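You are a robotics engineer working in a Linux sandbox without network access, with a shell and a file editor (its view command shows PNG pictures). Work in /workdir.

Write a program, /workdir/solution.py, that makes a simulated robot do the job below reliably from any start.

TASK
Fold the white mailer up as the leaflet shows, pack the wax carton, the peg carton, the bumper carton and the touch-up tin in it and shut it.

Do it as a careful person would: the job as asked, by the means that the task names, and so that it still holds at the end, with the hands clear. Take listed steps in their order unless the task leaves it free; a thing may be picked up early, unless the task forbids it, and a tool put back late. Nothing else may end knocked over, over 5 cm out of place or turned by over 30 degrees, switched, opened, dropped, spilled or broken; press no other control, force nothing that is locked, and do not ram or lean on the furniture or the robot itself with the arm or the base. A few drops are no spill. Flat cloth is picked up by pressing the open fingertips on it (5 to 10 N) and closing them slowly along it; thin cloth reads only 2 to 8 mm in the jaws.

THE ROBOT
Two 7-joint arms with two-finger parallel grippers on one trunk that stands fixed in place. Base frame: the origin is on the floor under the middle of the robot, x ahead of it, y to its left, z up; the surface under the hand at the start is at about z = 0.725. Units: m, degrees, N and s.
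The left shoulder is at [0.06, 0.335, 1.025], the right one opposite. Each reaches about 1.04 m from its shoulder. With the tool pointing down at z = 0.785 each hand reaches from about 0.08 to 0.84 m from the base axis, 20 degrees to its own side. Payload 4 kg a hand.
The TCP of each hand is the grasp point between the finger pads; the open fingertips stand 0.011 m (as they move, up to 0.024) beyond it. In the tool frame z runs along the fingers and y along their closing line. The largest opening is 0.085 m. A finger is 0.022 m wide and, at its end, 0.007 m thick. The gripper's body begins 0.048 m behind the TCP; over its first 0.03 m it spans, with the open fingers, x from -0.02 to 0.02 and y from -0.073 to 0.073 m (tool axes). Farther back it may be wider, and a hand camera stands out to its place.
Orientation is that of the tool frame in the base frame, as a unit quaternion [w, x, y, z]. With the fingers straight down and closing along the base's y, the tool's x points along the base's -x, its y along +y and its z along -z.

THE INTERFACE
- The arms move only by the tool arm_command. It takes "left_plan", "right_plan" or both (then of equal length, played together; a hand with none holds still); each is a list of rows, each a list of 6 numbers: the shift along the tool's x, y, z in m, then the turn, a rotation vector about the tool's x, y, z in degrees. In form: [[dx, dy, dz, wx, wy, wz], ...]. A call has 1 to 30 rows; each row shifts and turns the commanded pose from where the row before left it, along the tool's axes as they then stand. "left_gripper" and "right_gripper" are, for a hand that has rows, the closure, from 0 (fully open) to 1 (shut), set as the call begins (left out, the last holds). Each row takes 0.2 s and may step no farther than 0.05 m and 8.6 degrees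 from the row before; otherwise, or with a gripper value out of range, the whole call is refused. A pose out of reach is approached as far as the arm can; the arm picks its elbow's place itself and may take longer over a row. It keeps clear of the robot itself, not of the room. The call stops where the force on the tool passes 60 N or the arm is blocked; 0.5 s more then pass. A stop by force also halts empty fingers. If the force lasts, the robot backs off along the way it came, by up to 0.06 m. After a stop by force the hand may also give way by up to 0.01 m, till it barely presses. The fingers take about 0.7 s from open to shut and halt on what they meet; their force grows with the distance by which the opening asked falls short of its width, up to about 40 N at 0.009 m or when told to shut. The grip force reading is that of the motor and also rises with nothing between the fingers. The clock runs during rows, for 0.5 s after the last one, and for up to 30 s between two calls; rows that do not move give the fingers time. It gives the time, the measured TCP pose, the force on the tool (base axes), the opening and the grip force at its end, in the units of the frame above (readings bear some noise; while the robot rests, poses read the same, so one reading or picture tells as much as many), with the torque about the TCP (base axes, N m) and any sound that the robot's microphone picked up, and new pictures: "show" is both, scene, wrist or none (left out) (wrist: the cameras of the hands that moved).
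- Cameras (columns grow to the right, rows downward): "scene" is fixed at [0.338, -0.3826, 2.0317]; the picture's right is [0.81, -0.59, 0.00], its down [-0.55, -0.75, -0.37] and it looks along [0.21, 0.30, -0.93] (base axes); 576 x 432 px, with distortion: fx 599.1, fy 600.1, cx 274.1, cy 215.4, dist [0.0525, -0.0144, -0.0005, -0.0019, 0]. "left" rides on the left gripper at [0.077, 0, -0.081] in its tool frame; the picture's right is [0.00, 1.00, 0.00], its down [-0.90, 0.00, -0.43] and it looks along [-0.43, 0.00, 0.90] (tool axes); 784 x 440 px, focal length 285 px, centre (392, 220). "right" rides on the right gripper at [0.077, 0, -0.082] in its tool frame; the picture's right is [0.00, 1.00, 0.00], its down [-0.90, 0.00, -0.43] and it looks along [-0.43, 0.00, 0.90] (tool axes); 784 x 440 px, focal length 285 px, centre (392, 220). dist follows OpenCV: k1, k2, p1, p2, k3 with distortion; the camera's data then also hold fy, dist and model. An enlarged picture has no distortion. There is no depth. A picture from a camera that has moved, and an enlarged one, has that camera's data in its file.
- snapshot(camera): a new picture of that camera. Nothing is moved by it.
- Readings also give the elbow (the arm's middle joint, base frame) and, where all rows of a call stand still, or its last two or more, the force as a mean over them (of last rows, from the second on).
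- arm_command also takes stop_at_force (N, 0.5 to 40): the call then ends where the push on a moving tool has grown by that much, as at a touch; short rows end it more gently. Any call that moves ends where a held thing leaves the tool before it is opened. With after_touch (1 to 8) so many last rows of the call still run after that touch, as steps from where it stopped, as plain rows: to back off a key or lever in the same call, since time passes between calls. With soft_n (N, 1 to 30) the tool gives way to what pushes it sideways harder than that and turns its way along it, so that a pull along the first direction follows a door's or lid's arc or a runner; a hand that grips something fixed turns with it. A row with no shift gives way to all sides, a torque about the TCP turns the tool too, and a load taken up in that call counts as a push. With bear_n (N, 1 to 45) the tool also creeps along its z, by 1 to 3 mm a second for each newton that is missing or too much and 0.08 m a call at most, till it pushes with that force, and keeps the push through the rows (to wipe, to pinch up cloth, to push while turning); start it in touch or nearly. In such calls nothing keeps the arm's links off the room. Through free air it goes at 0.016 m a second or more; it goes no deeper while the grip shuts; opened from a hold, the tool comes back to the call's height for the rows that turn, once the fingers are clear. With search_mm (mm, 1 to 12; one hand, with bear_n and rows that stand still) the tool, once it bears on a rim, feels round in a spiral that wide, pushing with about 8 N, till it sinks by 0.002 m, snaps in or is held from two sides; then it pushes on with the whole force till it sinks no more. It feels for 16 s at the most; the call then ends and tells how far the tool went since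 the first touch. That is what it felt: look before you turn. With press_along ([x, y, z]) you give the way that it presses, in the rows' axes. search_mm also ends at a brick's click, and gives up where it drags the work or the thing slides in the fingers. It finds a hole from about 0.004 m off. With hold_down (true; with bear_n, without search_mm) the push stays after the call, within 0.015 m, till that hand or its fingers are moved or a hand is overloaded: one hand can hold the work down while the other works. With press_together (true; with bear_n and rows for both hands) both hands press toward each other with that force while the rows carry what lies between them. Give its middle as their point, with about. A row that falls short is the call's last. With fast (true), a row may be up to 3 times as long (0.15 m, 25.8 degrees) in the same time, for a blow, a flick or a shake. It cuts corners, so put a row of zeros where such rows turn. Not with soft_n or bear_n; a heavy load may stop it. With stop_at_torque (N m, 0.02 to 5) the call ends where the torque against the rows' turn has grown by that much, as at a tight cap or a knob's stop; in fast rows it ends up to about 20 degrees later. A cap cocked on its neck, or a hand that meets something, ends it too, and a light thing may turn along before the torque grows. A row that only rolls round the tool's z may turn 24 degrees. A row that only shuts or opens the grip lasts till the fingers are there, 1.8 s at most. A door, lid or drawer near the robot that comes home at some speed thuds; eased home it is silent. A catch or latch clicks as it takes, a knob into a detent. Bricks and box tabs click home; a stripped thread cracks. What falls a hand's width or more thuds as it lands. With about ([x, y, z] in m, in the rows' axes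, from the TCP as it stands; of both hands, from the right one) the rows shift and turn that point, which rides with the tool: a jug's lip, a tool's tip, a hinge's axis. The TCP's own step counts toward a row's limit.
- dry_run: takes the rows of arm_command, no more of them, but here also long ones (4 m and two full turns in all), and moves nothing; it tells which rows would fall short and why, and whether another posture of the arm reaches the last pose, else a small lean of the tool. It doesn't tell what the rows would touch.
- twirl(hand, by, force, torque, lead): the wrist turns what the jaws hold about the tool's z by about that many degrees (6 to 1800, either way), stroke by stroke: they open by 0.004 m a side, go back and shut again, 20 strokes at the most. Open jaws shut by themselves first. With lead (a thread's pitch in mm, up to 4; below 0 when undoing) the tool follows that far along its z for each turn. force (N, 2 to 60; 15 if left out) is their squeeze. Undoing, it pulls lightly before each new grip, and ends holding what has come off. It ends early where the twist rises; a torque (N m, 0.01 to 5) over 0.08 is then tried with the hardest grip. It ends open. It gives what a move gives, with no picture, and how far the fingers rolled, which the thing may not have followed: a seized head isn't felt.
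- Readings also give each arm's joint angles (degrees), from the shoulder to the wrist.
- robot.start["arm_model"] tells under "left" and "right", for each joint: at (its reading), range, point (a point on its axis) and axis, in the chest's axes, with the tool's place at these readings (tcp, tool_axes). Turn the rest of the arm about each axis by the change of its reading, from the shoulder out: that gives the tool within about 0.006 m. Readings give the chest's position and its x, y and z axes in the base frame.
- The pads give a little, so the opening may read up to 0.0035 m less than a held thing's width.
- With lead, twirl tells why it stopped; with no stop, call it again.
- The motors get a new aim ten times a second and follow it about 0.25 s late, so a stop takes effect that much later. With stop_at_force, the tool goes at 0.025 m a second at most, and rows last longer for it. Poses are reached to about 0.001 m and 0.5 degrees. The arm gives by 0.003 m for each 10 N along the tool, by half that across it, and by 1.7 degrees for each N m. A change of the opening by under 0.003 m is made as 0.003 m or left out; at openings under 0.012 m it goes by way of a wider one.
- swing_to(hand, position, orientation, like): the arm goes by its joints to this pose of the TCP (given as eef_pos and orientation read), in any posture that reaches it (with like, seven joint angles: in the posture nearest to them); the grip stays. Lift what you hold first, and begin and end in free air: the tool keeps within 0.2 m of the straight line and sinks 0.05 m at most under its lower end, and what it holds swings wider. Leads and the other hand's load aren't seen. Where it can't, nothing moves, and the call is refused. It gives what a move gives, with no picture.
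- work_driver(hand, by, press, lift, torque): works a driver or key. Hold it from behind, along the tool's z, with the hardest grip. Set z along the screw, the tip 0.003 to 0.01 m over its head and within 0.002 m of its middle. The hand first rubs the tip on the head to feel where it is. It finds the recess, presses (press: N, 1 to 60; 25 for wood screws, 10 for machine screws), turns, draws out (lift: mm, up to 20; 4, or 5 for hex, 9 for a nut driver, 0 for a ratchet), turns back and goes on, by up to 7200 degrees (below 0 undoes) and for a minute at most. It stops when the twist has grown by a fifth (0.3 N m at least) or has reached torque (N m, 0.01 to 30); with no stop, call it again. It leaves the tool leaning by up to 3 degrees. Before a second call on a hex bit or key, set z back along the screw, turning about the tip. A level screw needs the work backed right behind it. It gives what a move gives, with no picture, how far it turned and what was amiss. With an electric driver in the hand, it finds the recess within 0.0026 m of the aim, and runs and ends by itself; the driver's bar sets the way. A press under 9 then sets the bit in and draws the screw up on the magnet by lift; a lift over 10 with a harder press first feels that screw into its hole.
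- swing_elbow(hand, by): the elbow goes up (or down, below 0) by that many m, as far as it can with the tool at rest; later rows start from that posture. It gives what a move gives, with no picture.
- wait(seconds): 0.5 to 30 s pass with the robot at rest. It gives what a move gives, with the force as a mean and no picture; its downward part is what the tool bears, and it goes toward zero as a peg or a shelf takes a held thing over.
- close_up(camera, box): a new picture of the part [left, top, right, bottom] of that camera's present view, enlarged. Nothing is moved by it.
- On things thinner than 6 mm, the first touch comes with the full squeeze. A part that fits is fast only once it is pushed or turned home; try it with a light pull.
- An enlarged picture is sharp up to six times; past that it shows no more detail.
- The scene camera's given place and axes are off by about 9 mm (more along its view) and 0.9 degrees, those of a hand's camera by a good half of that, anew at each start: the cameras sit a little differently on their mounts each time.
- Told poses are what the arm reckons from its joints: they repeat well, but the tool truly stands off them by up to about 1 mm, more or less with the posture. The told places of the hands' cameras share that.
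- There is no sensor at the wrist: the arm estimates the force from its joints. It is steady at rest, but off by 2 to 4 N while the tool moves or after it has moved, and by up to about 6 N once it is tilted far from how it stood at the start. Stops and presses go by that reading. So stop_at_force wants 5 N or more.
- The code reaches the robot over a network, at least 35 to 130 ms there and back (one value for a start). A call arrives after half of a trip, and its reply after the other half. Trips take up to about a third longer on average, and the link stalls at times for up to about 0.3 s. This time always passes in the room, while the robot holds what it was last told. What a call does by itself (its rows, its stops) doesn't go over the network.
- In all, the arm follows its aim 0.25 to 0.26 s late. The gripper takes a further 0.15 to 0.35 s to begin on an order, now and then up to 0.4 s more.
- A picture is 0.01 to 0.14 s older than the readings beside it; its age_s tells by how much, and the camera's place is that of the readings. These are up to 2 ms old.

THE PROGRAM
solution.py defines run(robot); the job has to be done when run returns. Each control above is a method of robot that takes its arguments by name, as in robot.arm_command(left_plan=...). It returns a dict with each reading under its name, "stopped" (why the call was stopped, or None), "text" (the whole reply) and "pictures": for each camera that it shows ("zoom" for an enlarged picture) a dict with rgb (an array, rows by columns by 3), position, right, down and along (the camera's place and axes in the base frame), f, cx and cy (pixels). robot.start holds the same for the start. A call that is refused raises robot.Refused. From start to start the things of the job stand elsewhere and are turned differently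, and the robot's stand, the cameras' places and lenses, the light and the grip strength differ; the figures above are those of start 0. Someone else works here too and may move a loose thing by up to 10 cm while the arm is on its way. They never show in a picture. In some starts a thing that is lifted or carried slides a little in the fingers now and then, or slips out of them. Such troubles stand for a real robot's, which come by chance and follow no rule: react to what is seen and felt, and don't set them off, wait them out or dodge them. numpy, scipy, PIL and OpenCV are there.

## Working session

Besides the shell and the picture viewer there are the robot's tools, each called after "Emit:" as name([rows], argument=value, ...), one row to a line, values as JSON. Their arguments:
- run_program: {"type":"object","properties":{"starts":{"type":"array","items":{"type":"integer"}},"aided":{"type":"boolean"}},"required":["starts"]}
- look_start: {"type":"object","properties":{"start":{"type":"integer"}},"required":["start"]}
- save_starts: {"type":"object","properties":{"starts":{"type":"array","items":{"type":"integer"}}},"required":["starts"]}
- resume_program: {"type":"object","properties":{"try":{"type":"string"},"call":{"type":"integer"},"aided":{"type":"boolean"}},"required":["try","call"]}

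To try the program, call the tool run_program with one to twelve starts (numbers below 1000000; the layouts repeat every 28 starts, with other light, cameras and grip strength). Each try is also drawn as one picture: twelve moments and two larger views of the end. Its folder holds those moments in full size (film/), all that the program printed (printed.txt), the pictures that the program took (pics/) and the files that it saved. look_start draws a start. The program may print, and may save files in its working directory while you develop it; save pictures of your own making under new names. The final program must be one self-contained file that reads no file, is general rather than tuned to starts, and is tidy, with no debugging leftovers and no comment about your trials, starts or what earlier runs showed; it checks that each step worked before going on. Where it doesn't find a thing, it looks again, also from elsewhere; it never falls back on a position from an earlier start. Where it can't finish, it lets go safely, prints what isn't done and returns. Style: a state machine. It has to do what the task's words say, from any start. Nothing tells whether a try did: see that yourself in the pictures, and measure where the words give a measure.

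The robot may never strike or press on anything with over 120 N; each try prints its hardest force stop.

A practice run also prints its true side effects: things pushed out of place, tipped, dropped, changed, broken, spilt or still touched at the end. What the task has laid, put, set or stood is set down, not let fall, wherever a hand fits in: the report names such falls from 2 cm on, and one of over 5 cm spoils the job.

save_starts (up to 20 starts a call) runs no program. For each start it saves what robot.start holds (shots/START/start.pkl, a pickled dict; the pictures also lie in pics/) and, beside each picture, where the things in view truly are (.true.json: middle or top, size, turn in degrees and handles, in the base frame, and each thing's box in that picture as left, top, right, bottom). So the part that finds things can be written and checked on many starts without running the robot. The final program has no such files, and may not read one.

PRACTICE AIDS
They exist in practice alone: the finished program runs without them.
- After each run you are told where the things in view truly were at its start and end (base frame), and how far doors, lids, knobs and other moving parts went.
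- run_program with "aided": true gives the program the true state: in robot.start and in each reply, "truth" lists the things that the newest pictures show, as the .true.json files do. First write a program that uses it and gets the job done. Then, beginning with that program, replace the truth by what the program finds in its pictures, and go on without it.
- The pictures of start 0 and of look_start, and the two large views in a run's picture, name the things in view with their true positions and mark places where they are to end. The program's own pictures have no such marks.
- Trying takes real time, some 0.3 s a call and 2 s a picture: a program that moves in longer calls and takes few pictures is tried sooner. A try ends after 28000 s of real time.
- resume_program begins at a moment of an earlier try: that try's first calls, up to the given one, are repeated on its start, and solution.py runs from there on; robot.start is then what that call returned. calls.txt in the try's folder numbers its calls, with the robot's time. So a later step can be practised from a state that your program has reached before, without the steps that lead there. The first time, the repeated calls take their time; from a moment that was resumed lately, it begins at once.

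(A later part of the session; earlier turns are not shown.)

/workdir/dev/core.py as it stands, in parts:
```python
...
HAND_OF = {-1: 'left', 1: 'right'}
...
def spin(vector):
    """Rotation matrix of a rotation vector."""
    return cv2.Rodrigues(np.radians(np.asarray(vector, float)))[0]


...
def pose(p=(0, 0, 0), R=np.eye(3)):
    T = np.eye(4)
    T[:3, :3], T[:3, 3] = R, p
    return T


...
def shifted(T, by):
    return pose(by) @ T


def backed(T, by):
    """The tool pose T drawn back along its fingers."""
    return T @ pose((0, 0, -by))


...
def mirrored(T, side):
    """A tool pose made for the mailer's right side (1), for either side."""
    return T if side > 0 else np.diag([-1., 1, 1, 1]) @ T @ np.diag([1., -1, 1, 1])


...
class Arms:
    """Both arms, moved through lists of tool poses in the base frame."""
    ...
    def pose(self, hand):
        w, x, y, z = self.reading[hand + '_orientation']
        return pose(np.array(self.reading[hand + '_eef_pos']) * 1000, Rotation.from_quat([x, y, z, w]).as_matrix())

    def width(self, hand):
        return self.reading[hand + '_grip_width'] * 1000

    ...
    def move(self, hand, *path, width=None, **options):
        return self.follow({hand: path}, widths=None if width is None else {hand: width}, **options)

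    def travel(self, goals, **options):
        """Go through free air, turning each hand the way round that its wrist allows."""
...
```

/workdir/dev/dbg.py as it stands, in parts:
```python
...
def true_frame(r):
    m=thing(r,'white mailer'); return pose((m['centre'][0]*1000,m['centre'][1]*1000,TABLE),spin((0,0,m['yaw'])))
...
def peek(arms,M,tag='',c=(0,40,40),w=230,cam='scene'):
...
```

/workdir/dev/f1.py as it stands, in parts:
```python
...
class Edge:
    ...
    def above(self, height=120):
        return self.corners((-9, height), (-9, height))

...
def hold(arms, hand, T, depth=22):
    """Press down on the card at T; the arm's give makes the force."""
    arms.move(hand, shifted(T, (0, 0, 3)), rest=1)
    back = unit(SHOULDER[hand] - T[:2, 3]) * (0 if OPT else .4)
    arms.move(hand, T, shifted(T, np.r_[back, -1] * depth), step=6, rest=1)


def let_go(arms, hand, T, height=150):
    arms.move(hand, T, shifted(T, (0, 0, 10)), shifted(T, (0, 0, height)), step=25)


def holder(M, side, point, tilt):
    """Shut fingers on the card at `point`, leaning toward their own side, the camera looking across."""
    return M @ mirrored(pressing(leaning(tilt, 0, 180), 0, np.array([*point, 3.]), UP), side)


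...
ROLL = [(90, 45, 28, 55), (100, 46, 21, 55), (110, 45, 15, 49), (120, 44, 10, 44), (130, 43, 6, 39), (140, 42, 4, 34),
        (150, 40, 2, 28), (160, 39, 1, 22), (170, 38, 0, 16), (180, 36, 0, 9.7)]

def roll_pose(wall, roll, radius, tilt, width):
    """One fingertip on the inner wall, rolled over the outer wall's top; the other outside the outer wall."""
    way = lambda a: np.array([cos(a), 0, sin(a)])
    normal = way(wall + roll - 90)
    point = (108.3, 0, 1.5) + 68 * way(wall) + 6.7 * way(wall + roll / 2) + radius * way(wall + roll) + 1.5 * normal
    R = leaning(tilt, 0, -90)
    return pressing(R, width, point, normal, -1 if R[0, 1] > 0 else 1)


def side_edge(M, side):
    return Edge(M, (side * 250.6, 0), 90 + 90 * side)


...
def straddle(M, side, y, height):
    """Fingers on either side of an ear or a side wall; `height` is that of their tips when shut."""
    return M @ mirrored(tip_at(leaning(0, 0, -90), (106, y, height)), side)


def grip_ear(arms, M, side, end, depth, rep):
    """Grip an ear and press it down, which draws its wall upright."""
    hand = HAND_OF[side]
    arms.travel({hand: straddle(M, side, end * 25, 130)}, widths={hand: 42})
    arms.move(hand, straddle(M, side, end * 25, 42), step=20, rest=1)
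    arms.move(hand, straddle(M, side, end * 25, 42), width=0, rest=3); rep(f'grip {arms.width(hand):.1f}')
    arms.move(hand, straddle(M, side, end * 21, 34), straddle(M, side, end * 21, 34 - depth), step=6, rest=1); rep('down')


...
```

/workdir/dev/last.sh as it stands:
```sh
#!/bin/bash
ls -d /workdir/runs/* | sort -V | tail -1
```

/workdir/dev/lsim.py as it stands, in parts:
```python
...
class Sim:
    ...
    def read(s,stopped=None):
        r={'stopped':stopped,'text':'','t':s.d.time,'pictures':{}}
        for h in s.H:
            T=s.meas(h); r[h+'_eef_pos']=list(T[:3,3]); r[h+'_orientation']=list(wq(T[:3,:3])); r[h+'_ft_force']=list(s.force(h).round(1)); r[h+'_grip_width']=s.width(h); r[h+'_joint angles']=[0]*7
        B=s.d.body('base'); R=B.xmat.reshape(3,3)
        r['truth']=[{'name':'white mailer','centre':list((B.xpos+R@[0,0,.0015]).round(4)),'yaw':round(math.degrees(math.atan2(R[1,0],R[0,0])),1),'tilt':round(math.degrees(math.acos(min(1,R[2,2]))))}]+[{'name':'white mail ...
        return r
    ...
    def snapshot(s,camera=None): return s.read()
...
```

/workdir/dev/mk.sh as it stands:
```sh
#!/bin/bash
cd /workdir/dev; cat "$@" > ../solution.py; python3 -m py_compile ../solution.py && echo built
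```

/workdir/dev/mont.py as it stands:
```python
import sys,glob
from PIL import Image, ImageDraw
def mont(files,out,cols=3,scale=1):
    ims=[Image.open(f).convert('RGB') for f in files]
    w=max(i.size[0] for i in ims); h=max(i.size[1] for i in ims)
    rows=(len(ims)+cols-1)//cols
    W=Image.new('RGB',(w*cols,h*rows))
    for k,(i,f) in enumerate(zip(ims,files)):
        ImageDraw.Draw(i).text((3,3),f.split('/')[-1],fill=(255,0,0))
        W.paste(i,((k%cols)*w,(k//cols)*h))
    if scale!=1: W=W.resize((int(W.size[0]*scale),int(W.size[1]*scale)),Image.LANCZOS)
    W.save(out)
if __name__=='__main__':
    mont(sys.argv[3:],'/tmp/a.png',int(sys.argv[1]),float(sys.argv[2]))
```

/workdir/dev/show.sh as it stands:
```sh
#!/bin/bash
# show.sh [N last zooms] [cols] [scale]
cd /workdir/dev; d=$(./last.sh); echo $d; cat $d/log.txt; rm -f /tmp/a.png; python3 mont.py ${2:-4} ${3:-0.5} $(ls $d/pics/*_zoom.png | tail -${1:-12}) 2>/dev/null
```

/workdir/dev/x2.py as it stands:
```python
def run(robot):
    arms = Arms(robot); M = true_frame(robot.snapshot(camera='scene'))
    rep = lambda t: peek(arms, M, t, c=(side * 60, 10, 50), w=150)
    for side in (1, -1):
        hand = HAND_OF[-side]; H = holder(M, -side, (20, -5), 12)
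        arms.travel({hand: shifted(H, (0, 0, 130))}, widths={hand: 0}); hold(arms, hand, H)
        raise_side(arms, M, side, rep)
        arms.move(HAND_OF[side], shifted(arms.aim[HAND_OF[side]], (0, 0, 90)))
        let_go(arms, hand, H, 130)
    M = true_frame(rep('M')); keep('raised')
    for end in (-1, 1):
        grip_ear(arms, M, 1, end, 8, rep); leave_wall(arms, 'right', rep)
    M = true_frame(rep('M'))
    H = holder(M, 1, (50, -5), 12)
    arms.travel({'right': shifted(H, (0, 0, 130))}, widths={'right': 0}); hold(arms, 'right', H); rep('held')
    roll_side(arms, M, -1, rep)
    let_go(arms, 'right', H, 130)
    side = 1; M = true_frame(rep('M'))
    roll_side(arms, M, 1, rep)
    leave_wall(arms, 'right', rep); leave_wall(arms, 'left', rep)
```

View /tmp/a.png

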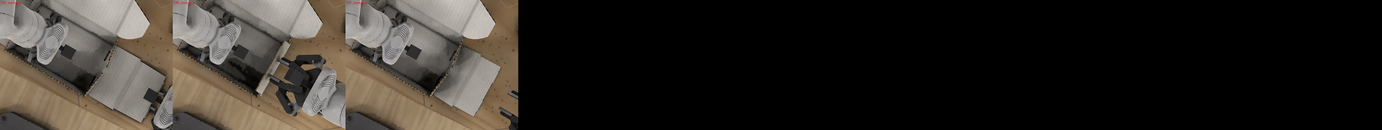

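```bash
cd /workdir/dev; python3 - <<'EOF'
s=open('x2.py').read()
s=s.replace("arms.travel({hand: shifted(H, (0, 0, 130))}, widths={hand: 0}); hold(arms, hand, H)\n        raise","arms.travel({hand: shifted(H, (0, 0, 130)), HAND_OF[side]: side_edge(M, side).above(135)}, widths={hand: 0}); hold(arms, hand, H)\n        raise")
open('x2.py','w').write(s)
EOF
./mk.sh core.py dbg.py f1.py x2.py
```

```text
built
```

Emit:
resume_program(try="026_start15", call=103, aided=true)

```text
start 15: the program ran to its end; ended at 353 s after 142 calls; force stops 0; side effects: none; picture: runs/031_start15/film.png
truly, at the start (base frame, m): white mailer middle [0.515, -0.077, 0.726], turned -93.0 degrees; wax carton middle [0.817, 0.167, 0.733], turned 60.0 degrees; white mailer inside top [0.519, -0.077, 0.728], turned -93.0 degrees; peg carton middle [0.668, 0.251, 0.735], turned 107.0 degrees; bumper carton middle [0.687, -0.329, 0.734], turned 91.0 degrees; touch-up tin middle [0.636, -0.461, 0.737], turned 106.0 degrees; white mailer right inner wall middle [0.502, -0.293, 0.726], turned to 0.0 degrees (shut 90.0, open 0.0); white mailer right wall top middle [0.505, -0.256, 0.726], turned to 0.0 degrees (shut 90.0, open 0.0); white mailer right outer wall middle [0.507, -0.219, 0.726], turned to 0.0 degrees (shut 90.0, open 0.0); white mailer right back ear middle [0.606, -0.217, 0.726], turned to 0.0 degrees (shut 90.0, open 0.0); white mailer right front ear middle [0.408, -0.205, 0.726], turned to 0.0 degrees (shut 90.0, open 0.0); white mailer right lid wing middle [0.708, -0.211, 0.726], turned to 0.0 degrees (shut 90.0, open 0.0); white mailer left front ear middle [0.424, 0.064, 0.726], turned to -0.0 degrees (shut 90.0, open 0.0); white mailer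 left outer wall middle [0.524, 0.066, 0.726], turned to 0.0 degrees (shut 90.0, open 0.0); white mailer left wall top middle [0.526, 0.103, 0.726], turned to 0.0 degrees (shut 90.0, open 0.0); white mailer left inner wall middle [0.528, 0.14, 0.726], turned to 0.0 degrees (shut 90.0, open 0.0)
truly, at the end (base frame, m): white mailer middle [0.517, -0.075, 0.726], turned -95.0 degrees; wax carton middle [0.817, 0.167, 0.733], turned 60.0 degrees; white mailer inside top [0.521, -0.076, 0.728], turned -95.0 degrees; peg carton middle [0.668, 0.251, 0.735], turned 107.0 degrees; bumper carton middle [0.687, -0.329, 0.734], turned 91.0 degrees; touch-up tin middle [0.636, -0.461, 0.737], turned 106.0 degrees; white mailer left wall top middle [0.526, 0.03, 0.795], turned to 78.5 degrees (shut 90.0, open 0.0); white mailer right inner wall middle [0.506, -0.195, 0.801], turned to 45.9 degrees (shut 90.0, open 0.0); white mailer right lid wing middle [0.596, -0.204, 0.858], turned to 19.3 degrees (shut 90.0, open 0.0); white mailer left lid wing middle [0.625, 0.038, 0.854], turned to 0.1 degrees (shut 90.0, open 0.0); white mailer right wall top middle [0.503, -0.225, 0.782], turned to 56.2 degrees (shut 90.0, open 0.0); white mailer left inner wall middle [0.526, 0.026, 0.762], turned to 100.7 degrees (shut 90.0, open 0.0); white mailer left outer wall middle [0.527, 0.033, 0.761], turned to 89.7 degrees (shut 90.0, open 0.0); white mailer left back ear middle [0.564, 0.026, 0.761], turned to 89.6 degrees (shut 90.0, open 0.0); white mailer left front ear middle [0.49, 0.033, 0.759], turned to 89.6 degrees (shut 90.0, open 0.0); white mailer right back ear middle [0.545, -0.186, 0.761], turned to 84.8 degrees (shut 90.0, open 0.0)
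truly, parts that move: white mailer right inner wall turns from 90 (shut) to 0 (open) degrees: 0 at the start, 0 to 82.9 on the way, 45.9 at the end; white mailer right wall top turns from 90 (shut) to 0 (open) degrees: 0 at the start, 0 to 96.6 on the way, 56.2 at the end; white mailer right outer wall turns from 90 (shut) to 0 (open) degrees: 0 at the start, 0 to 90.4 on the way, 87.9 at the end; white mailer right back ear turns from 90 (shut) to 0 (open) degrees: 0 at the start, 0 to 90.3 on the way, 84.8 at the end; white mailer right front ear turns from 90 (shut) to 0 (open) degrees: 0 at the start, 0 to 90.2 on the way, 89.5 at the end; white mailer right lid wing turns from 90 (shut) to 0 (open) degrees: 0 at the start, 0 to 19.3 on the way, 19.3 at the end; white mailer left front ear turns from 90 (shut) to 0 (open) degrees: -0 at the start, -0 to 90 on the way, 89.6 at the end; white mailer left outer wall turns from 90 (shut) to 0 (open) degrees: 0 at the start, 0 to 90.4 on the way, 89.7 at the end
```

```bash
cd /workdir/dev; ./show.sh 42 7 0.33 | tail -n +5
```

```text
214 edge | 515 -76 0 -94 0 LIW=2 LWT=2 ROW=40 LOW=4  | lag l[4, 0, 0] Fl[-5, 2, 3] Fr[0, 4, 36]
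221 90 | 515 -76 0 -94 0 LIW=6 LWT=6 LOW=88 LBE=89 LFE=89  | lag Fr[0, 3, 36]
223 rest | 515 -76 0 -94 0 LIW=1 LWT=1 LFE=82 LBE=79  | lag Fr[0, 3, 37]
226 M | 515 -76 0 -94 0 L=-22  | lag l[-2, 1, 1]
234 grip 3.0 | 514 -76 1 -94 0 RFE=90  | lag l[-2, 1, 1]
235 down | 514 -76 1 -94 0 FW=92 fw=92  | lag l[-2, 1, 1] r[1, -1, -7] Fr[2, 3, 16]
240 left | 514 -75 0 -94 0 RFE=88  | lag l[-2, 1, 1]
245 grip 3.0 | 515 -76 0 -94 0 RBE=90  | lag l[-2, 1, 1] r[1, 2, 1]
247 down | 515 -76 1 -94 0 BW=82 bw=82 lid=59  | lag l[-2, 1, 1] r[1, 1, -10] Fr[3, -6, 19]
251 left | 516 -74 0 -95 0 RBE=81  | lag l[-2, 1, 1]
251 M | 516 -74 0 -95 0   | lag l[-2, 1, 1]
258 held | 516 -74 0 -95 0 LFE=88  | lag Fr[0, 5, 41]
264 90 | 516 -74 0 -95 0 LIW=4 LWT=4 BW=79 LBE=89 bw=78  | lag Fr[0, 5, 41]
266 150 | 516 -74 0 -95 0 LIW=14 LWT=49 LOW=90 LBE=94 LFE=90  | lag Fr[0, 5, 41]
268 200 | 516 -74 0 -95 0 LIW=56 LWT=58 LBE=95 BW=80 bw=80  | lag Fr[0, 5, 41]
271 rest | 516 -74 0 -95 0 RFE=87 FW=91 LIW=27 LWT=30 LOW=49  | lag l[-1, 2, 1] Fr[0, 4, 42]
278 72 | 516 -74 0 -95 0 LWT=41 LIW=34 LOW=88 LBE=90 BW=77 fw=91 bw=77  | lag Fr[0, 5, 41]
280 100 | 516 -74 0 -95 0 LWT=55 LIW=45 LOW=90 LBE=95  | lag Fr[0, 4, 41]
STOP stopped in row 2 (left hand): the held thing left the tool; the commanded pose i
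286 130 w40.0 | 516 -74 0 -95 0 LWT=45 LIW=82 LBE=93 BW=78 bw=78  | lag l[0, -1, -2] Fl[-1, -2, 6] Fr[3, 0, 46]
289 150 w30.3 | 516 -74 0 -95 0 LWT=39 LIW=104 LBE=89  | lag l[0, -1, -4] Fl[-2, 1, 8] Fr[3, 0, 46]
291 170 w23.3 | 516 -74 0 -95 0 LWT=41 LIW=114 BW=80 bw=80  | lag l[-3, -1, -7] Fl[3, -1, 15] Fr[3, 0, 46]
293 180 w17.0 | 516 -74 0 -95 0 LWT=48 LIW=117 BW=81 bw=81  | lag l[-3, -1, -6] Fl[3, 1, 12] Fr[3, 0, 46]
295 shut w9.2 | 516 -74 0 -95 0 LWT=56 LIW=123 BW=82 bw=82  | lag l[0, -1, -3] Fl[-2, 0, 8] Fr[3, 0, 46]
297 down w9.2 | 516 -74 0 -95 0 LWT=58 LIW=121  | lag l[0, -1, -11] Fl[-5, -5, 21] Fr[3, 1, 45]
298 down w9.2 | 516 -74 0 -95 0 LWT=60 LIW=120  | lag Fl[-7, -7, 35] Fr[3, 1, 45]
299 down w9.2 | 516 -74 0 -95 0 LWT=61 LIW=119  | lag Fl[-10, -10, 45] Fr[3, 1, 45]
302 M | 516 -74 0 -95 0 LWT=62 LIW=118 lid=61  | lag Fl[-11, -9, 44]
309 90 | 516 -74 0 -95 0 LWT=65 LIW=115 RIW=4 RWT=4 ROW=86 RBE=89  | lag Fl[-10, -9, 43]
311 150 | 516 -74 0 -95 0 LWT=66 LIW=114 RIW=13 RWT=50 ROW=90 RBE=90 RFE=90  | lag Fl[-10, -9, 43]
313 200 | 516 -74 0 -95 0 LWT=67 LIW=113 RIW=36 RWT=78 bw=84  | lag Fl[-10, -9, 43]
315 rest | 516 -74 0 -95 0 LWT=68 LIW=112 RIW=15 RWT=38 BW=84  | lag r[0, 0, 2] Fl[-10, -9, 43]
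323 72 | 516 -74 0 -95 0 LWT=72 LIW=108 RWT=53 RIW=19  | lag Fl[-9, -8, 41]
324 100 | 516 -74 0 -95 0 RWT=71 LWT=73 LIW=107 RIW=26  | lag Fl[-9, -8, 41]
328 130 w39.2 | 517 -75 0 -95 0 RWT=89 LWT=76 LIW=105 RIW=37 bw=85  | lag Fl[-8, -7, 40]
STOP stopped in row 2 (right hand): the held thing left the tool; the commanded pose 
332 150 w27.8 | 517 -75 1 -95 0 RWT=94 LWT=77 LIW=103 RIW=54  | lag Fl[-7, -4, 38]
336 170 w19.6 | 517 -75 0 -95 0 RWT=97 LIW=102 RIW=65  | lag r[1, 0, -4] Fl[-7, -4, 37]
337 180 w18.9 | 517 -75 0 -95 0 RWT=94 LWT=79 RIW=70 ROW=89 bw=86  | lag r[3, 0, -4] Fl[-7, -4, 38] Fr[-2, 4, 5]
338 shut w18.1 | 517 -75 0 -95 0 RWT=90 LIW=101 RIW=75  | lag r[2, 0, -4] Fl[-7, -5, 37] Fr[-1, 4, 6]
   heard click, click
340 down w17.8 | 517 -75 0 -95 0 RWT=88 LWT=80 RIW=78  | lag r[2, 0, -12] Fl[-6, -4, 36] Fr[2, -1, 22]
341 down w17.8 | 517 -75 0 -95 0   | lag Fl[-6, -3, 36] Fr[5, -4, 38]
342 down w17.8 | 517 -75 0 -95 0 RWT=87 RIW=79  | lag Fl[-6, -3, 35] Fr[8, -8, 54]
347 left | 517 -75 1 -95 0 RIW=46 RWT=56 BW=87 bw=87 lid=64  | lag Fl[-6, -5, 36]
353 left | 517 -75 0 -95 0 LWT=78 RBE=85  | lag
```

View /tmp/a.png

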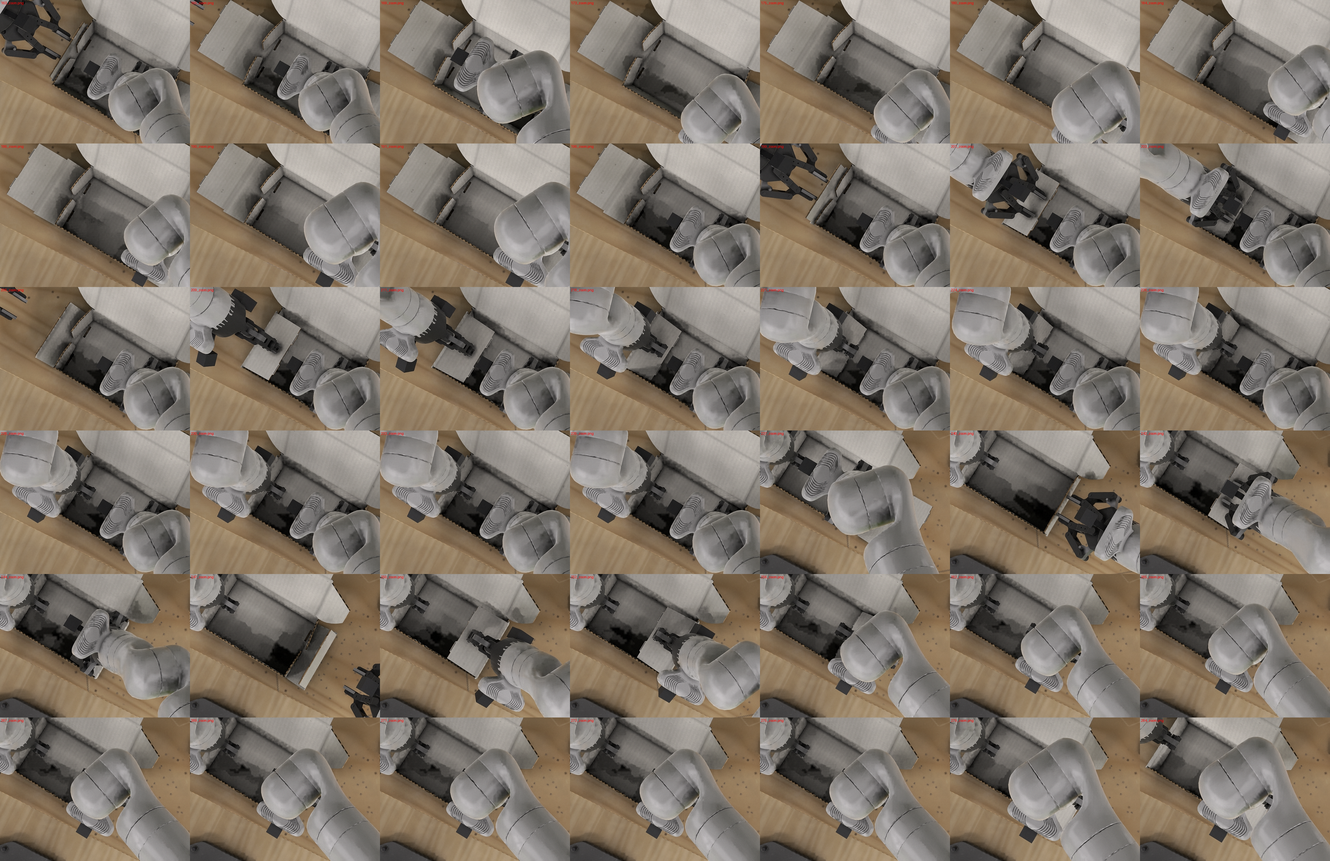

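```bash
cd /workdir/dev; python3 - <<'EOF'
s=open('f1.py').read()
a=s.index('ROLL = '); b=s.index('def roll_pose')
s=s[:a]+'''ROLL = [(90, 45, 28, 55), (100, 46, 21, 55), (110, 46, 15, 52), (120, 47, 10, 50), (130, 48, 6, 46),
        (140, 51, 3, 42), (150, 55, 0, 37), (160, 57, -3, 29), (170, 57, -4, 19), (180, 57, -3, 9)]


'''+s[b:]
s=s[:s.index('def grip_ear')]
s+='''def draw_upright(arms, M, side, end, lean, rep):
    """Grip an ear and swing it about the crease of its wall, which leans outward by `lean`."""
    hand = HAND_OF[side]
    T = straddle(M, side, end * 32, 45)
    hinge = M @ pose((0, end * 66.5, 1.5))
    swung = lambda angle, down: shifted(hinge @ pose(R=spin((end * angle, 0, 0))) @ np.linalg.inv(hinge) @ T, (0, 0, -down))
    arms.travel({hand: shifted(T, (0, 0, 90))}, widths={hand: 42})
    arms.move(hand, T, step=25, rest=1)
    arms.move(hand, T, width=0, rest=3); rep(f'grip {arms.width(hand):.1f}')
    arms.move(hand, swung(lean / 2, 2), swung(lean + 4, 5), turn=4, rest=1); rep('swung')
    arms.move(hand, swung(lean + 1, 3), rest=1); rep('back')


def leave_wall(arms, hand, rep):
    T = arms.pose(hand)
    arms.move(hand, T, step=8)
    arms.move(hand, T, width=42, rest=3)
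    arms.move(hand, backed(T, 110), step=25); rep('left')


def bend_side(arms, M, side, rep):
    hand, length, edge = HAND_OF[side], 142.3, side_edge(M, side)
    face = lambda angle, radius, tilt=50: edge.face((length, 1.5), angle, radius, tilt)
    arms.travel({hand: shifted(face(30, 175), (0, 0, 90))}, widths={hand: edge.width})
    arms.move(hand, face(30, 175), face(32, 118), *[face(t, r) for t, r in ((45, 112), (60, 112), (70, 118), (80, 122), (90, 124))], step=15, rest=1); rep('90')
    top = lambda t: edge.face((length + 1, 69.5), t, 56, np.interp(t, [90, 200], [50, 25]))
    arms.move(hand, *map(top, range(100, 201, 10)), step=12, rest=1); rep('200')
    arms.move(hand, *map(top, range(180, 119, -20)), face(70, 120, 45), face(45, 150, 40)); rep('rest')
    at = lambda *k: M @ mirrored(roll_pose(*k), side)
    arms.travel({hand: shifted(at(45, 55, 45, 28, 55), M[:3, :3] @ (side * 35, 0, 10))}, widths={hand: 55})
    arms.move(hand, *[at(w, r, 45, 28, 55) for w, r in ((50, 58), (65, 62), (80, 66), (90, 72))], step=10, rest=1); rep('72')
    arms.move(hand, at(90, *ROLL[0]), at(90, *ROLL[1]), step=6, turn=5, rest=1)
    for k in ROLL[2:4]:
        arms.move(hand, at(90, *k), width=k[3], rest=1)
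    rep('120')


def seat_side(arms, M, side, rep):
    hand = HAND_OF[side]
    at = lambda *k: M @ mirrored(roll_pose(*k), side)
    for k in ROLL[4:]:
        arms.move(hand, at(90, *k), width=k[3], rest=2); rep(f'{k[0]} w{arms.width(hand):.1f} f{arms.reading[hand + "_finger_force"]}')
    for k in (10, 10, 10):
        arms.move(hand, shifted(arms.aim[hand], (0, 0, -k)), step=4, rest=1); rep(f'down w{arms.width(hand):.1f}')
    arms.move(hand, shifted(arms.aim[hand], (0, 0, 12)), step=4, width=0)
'''
open('f1.py','w').write(s)
EOF
cat > x2.py <<'EOF'
def run(robot):
    arms = Arms(robot); M = true_frame(robot.snapshot(camera='scene'))
    rep = lambda t: peek(arms, M, t, c=(side * 60, 10, 50), w=150)
    side = -1
    draw_upright(arms, M, 1, -1, 7, rep); leave_wall(arms, 'right', rep)
    M = true_frame(rep('M'))
    H = holder(M, 1, (50, -5), 12)
    arms.travel({'right': shifted(H, (0, 0, 130))}, widths={'right': 0}); hold(arms, 'right', H)
    bend_side(arms, M, -1, rep)
    let_go(arms, 'right', H, 130)
    draw_upright(arms, M, 1, 1, 13, rep)
    seat_side(arms, M, -1, rep)
    leave_wall(arms, 'right', rep)
    side = 1; M = true_frame(rep('M'))
    bend_side(arms, M, 1, rep)
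    seat_side(arms, M, 1, rep)
    leave_wall(arms, 'right', rep); leave_wall(arms, 'left', rep)
EOF
./mk.sh core.py dbg.py f1.py x2.py; awk '$2>222 && $2<229' ../runs/031_start15/calls.txt
```

```text
built
134 223.0 s arm_command
135 223.1 s close_up
136 224.3 s arm_command
137 226.4 s arm_command
138 226.5 s close_up
```

Emit:
resume_program(try="031_start15", call=137, aided=true)

```text
start 15: the program ran to its end; ended at 358 s after 109 calls; force stops 1, the hardest at 63 N; side effects: kit box left side is still touched; kit box left roll is still touched; kit box left inner is still touched; picture: runs/032_start15/film.png
truly, at the start (base frame, m): white mailer middle [0.515, -0.077, 0.726], turned -93.0 degrees; wax carton middle [0.817, 0.167, 0.733], turned 60.0 degrees; white mailer inside top [0.519, -0.077, 0.728], turned -93.0 degrees; peg carton middle [0.668, 0.251, 0.735], turned 107.0 degrees; bumper carton middle [0.687, -0.329, 0.734], turned 91.0 degrees; touch-up tin middle [0.636, -0.461, 0.737], turned 106.0 degrees; white mailer right inner wall middle [0.502, -0.293, 0.726], turned to 0.0 degrees (shut 90.0, open 0.0); white mailer right wall top middle [0.505, -0.256, 0.726], turned to 0.0 degrees (shut 90.0, open 0.0); white mailer right outer wall middle [0.507, -0.219, 0.726], turned to 0.0 degrees (shut 90.0, open 0.0); white mailer right back ear middle [0.606, -0.217, 0.726], turned to 0.0 degrees (shut 90.0, open 0.0); white mailer right front ear middle [0.408, -0.205, 0.726], turned to 0.0 degrees (shut 90.0, open 0.0); white mailer right lid wing middle [0.708, -0.211, 0.726], turned to 0.0 degrees (shut 90.0, open 0.0); white mailer left front ear middle [0.424, 0.064, 0.726], turned to -0.0 degrees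 (shut 90.0, open 0.0); white mailer left outer wall middle [0.524, 0.066, 0.726], turned to 0.0 degrees (shut 90.0, open 0.0); white mailer left wall top middle [0.526, 0.103, 0.726], turned to 0.0 degrees (shut 90.0, open 0.0); white mailer left inner wall middle [0.528, 0.14, 0.726], turned to 0.0 degrees (shut 90.0, open 0.0)
truly, at the end (base frame, m): white mailer middle [0.515, -0.062, 0.808], turned -96.0 degrees; wax carton middle [0.817, 0.167, 0.733], turned 60.0 degrees; white mailer inside top [0.519, -0.062, 0.809], turned -96.0 degrees; peg carton middle [0.668, 0.251, 0.735], turned 107.0 degrees; bumper carton middle [0.687, -0.329, 0.734], turned 91.0 degrees; touch-up tin middle [0.636, -0.461, 0.737], turned 106.0 degrees; white mailer left inner wall middle [0.533, 0.012, 0.871], turned to 104.5 degrees (shut 90.0, open 0.0); white mailer left outer wall middle [0.533, 0.036, 0.866], turned to 87.8 degrees (shut 90.0, open 0.0); white mailer left front ear middle [0.497, 0.034, 0.873], turned to 89.4 degrees (shut 90.0, open 0.0); white mailer right inner wall middle [0.517, -0.193, 0.848], turned to 50.2 degrees (shut 90.0, open 0.0); white mailer left wall top middle [0.541, 0.026, 0.9], turned to 44.6 degrees (shut 90.0, open 0.0); white mailer left back ear middle [0.568, 0.03, 0.855], turned to 89.5 degrees (shut 90.0, open 0.0); white mailer right wall top middle [0.511, -0.221, 0.826], turned to 58.2 degrees (shut 90.0, open 0.0); white mailer right front ear middle [0.475, -0.171, 0.824], turned to 86.4 degrees (shut 90.0, open 0.0); white mailer right outer wall middle [0.507, -0.194, 0.803], turned to 50.6 degrees (shut 90.0, open 0.0); white mailer right back ear middle [0.546, -0.175, 0.806], turned to 86.9 degrees (shut 90.0, open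 0.0)
truly, parts that move: white mailer right inner wall turns from 90 (shut) to 0 (open) degrees: 0 at the start, 0 to 86.1 on the way, 50.2 at the end; white mailer right wall top turns from 90 (shut) to 0 (open) degrees: 0 at the start, 0 to 99.4 on the way, 58.2 at the end; white mailer right outer wall turns from 90 (shut) to 0 (open) degrees: 0 at the start, 0 to 90.4 on the way, 50.6 at the end; white mailer right back ear turns from 90 (shut) to 0 (open) degrees: 0 at the start, 0 to 90.9 on the way, 86.9 at the end; white mailer right front ear turns from 90 (shut) to 0 (open) degrees: 0 at the start, 0 to 91.1 on the way, 86.4 at the end; white mailer right lid wing turns from 90 (shut) to 0 (open) degrees: 0 at the start, 0 to 19.4 on the way, 19.4 at the end; white mailer left front ear turns from 90 (shut) to 0 (open) degrees: -0 at the start, -0 to 90 on the way, 89.4 at the end; white mailer left outer wall turns from 90 (shut) to 0 (open) degrees: 0 at the start, 0 to 90.4 on the way, 87.8 at the end
```

```bash
cd /workdir/dev; ./show.sh 2 2 0.6
```

```text
/workdir/runs/032_start15
233 grip 3.0 | 514 -77 1 -94 0 RFE=90 ROW=40 RWT=1 RBE=80 RIW=1 FW=83 LIW=1 BW=75 RLW=19 LWT=1 fw=84 bw=75 lid=52  | lag
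235 swung | 515 -77 0 -94 0 FW=92 fw=92  | lag r[0, 0, -6] Fr[1, -5, 14]
236 back | 515 -77 1 -94 0 FW=90 fw=90  | lag r[0, -1, -4] Fr[0, 2, 6]
241 left | 515 -77 0 -94 0 RFE=86 L=-22  | lag
241 M | 515 -77 0 -94 0   | lag
253 90 | 515 -77 0 -94 0 LIW=4 LWT=4 LOW=86 LBE=88  | lag Fr[0, 1, 40]
257 200 | 515 -77 0 -94 0 LIW=79 LWT=36 LOW=90 LBE=93 LFE=90  | lag l[0, -1, -2] Fr[0, 1, 40]
259 rest | 515 -77 0 -94 0 LIW=38 LWT=26 LOW=48  | lag Fr[0, 2, 40]
266 72 | 515 -77 0 -94 0 LIW=47 LWT=32 LOW=86 RFE=85 LBE=88 FW=89 fw=89  | lag Fr[0, 1, 40]
270 120 | 515 -77 0 -94 0 LWT=37 LIW=80 LOW=89 LBE=91  | lag l[0, 0, -3] Fr[0, 1, 40]
279 grip 3.0 | 515 -77 0 -94 0 LWT=39 LIW=82 RBE=90 LOW=88 LBE=89 bw=77  | lag
281 swung | 517 -79 0 -93 0 LIW=79 LWT=43 LOW=84 bw=92  | lag r[0, -3, -5] Fr[0, 8, 10]
282 back | 516 -79 0 -94 0 LFE=89 bw=90  | lag r[0, -1, -2] Fr[2, 3, 5]
284 130 w45.5 f1.0 | 516 -79 1 -94 0 LIW=83 LWT=49  | lag r[0, -1, -2] Fr[2, 3, 5]
285 140 w41.4 f1.0 | 517 -79 0 -94 0 LIW=91 LOW=86  | lag r[0, 0, -2] Fr[2, 4, 5]
286 150 w36.6 f0.3 | 517 -78 1 -94 0 LIW=100 LOW=88 LWT=50  | lag r[0, 0, -2] Fr[2, 4, 5]
287 160 w29.2 f1.1 | 517 -78 1 -94 0 LIW=110 LOW=90  | lag r[0, 0, -2] Fr[2, 4, 5]
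289 170 w17.8 f3.1 | 518 -78 0 -95 0 LIW=123 LFE=90 LBE=90  | lag l[2, 0, -1] r[-1, -1, -2] Fr[1, 3, 6]
291 180 w10.7 f5.5 | 518 -78 0 -95 0 LIW=121 LWT=58  | lag r[-1, 0, -2] Fr[2, 3, 6]
292 down w10.7 | 518 -78 0 -95 0 LIW=120 LWT=60  | lag l[0, -1, -4] r[-1, 0, -2] Fl[-3, 0, 8]
294 down w10.4 | 518 -78 0 -95 0   | lag l[0, -2, -10] r[-1, 0, -2] Fl[-6, -4, 19]
295 down w11.1 | 518 -78 0 -95 0   | lag r[-1, 0, -2] Fl[-8, -7, 34]
301 left | 519 -81 1 -94 0 BW=90 lid=68  | lag l[-2, -2, -8] Fl[-3, 2, 15]
301 M | 519 -81 1 -94 0   | lag l[-2, -2, -8] Fl[-3, 2, 15]
310 90 | 519 -81 1 -94 0 RIW=6 RWT=6 RLW=16 ROW=84 RFE=89  | lag l[-2, -2, -8] Fl[-1, -2, 12]
313 200 | 519 -81 1 -94 0 RIW=14 RWT=98 ROW=90  | lag l[-2, -2, -8] Fl[-2, -2, 13]
316 rest | 519 -81 1 -94 0 RIW=6 RWT=48 ROW=47  | lag l[-2, -2, -8] Fl[0, -2, 14]
323 72 | 519 -81 1 -94 0 RWT=61 RIW=7 ROW=89  | lag l[-2, -2, -8] Fl[-1, -1, 14]
328 120 | 520 -78 0 -94 0 RWT=99 RIW=21 ROW=90 RFE=90  | lag l[1, -3, -8] r[-7, -1, -4] Fl[-5, 1, 16] Fr[13, 0, 11]
329 130 w51.4 f10.9 | 520 -77 0 -94 0 RIW=44  | lag l[2, -3, -8] r[-10, -1, -3] Fl[-6, -1, 15] Fr[14, 2, 9]
330 140 w48.1 f9.6 | 521 -75 0 -94 0 RIW=59  | lag l[3, -4, -8] r[-8, -2, -2] Fl[-9, 1, 18] Fr[14, 2, 7]
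332 150 w50.0 f21.1 | 521 -75 0 -94 0 RIW=60  | lag l[3, -4, -8] r[-7, -2, -7] Fl[-9, 0, 16] Fr[14, 0, 16]
333 160 w52.9 f20.3 | 521 -75 0 -94 0 RBE=91  | lag l[4, -4, -8] r[-4, -2, -10] Fl[-9, 2, 17] Fr[10, -2, 23]
335 170 w53.6 f20.8 | 521 -75 0 -94 0   | lag l[4, -4, -8] r[0, -2, -13] Fl[-9, 2, 17] Fr[7, -2, 26]
336 180 w53.3 f19.8 | 521 -75 0 -94 0   | lag l[3, -4, -8] r[5, -2, -14] Fl[-9, 2, 17] Fr[0, -2, 27]
337 down w57.0 | 521 -75 0 -94 0 RIW=62 RWT=98  | lag l[3, -4, -8] Fl[-8, 0, 15] Fr[-1, -1, 32]
339 down w59.2 | 521 -75 0 -94 0 RBE=90  | lag l[3, -4, -8] Fl[-8, 3, 16] Fr[0, -3, 48]
STOP stopped in row 4 (right hand): the force on the tool passed its limit at 63 N (t
341 down w54.0 | 522 -75 1 -94 0 RIW=82 RWT=84  | lag l[4, -5, -8] Fl[-11, 0, 17] Fr[4, -1, 10]
STOP stopped in row 3 (right hand): the held thing left the tool; the commanded pose 
353 left | 520 -80 1 -94 0 RIW=50 RLW=19 RWT=59  | lag l[-1, -3, -8] Fl[-2, 1, 12]
358 left | 515 -62 83 -96 19 LIW=104 LOW=88 LWT=45 RFE=86 ROW=51 RBE=87 fw=102 bw=76  | lag
```

```bash
cd /workdir/dev; d=$(./last.sh); python3 mont.py 4 0.6 $(ls $d/pics/*_zoom.png | tail -16 | head -8)
```

```text
(no output)
```

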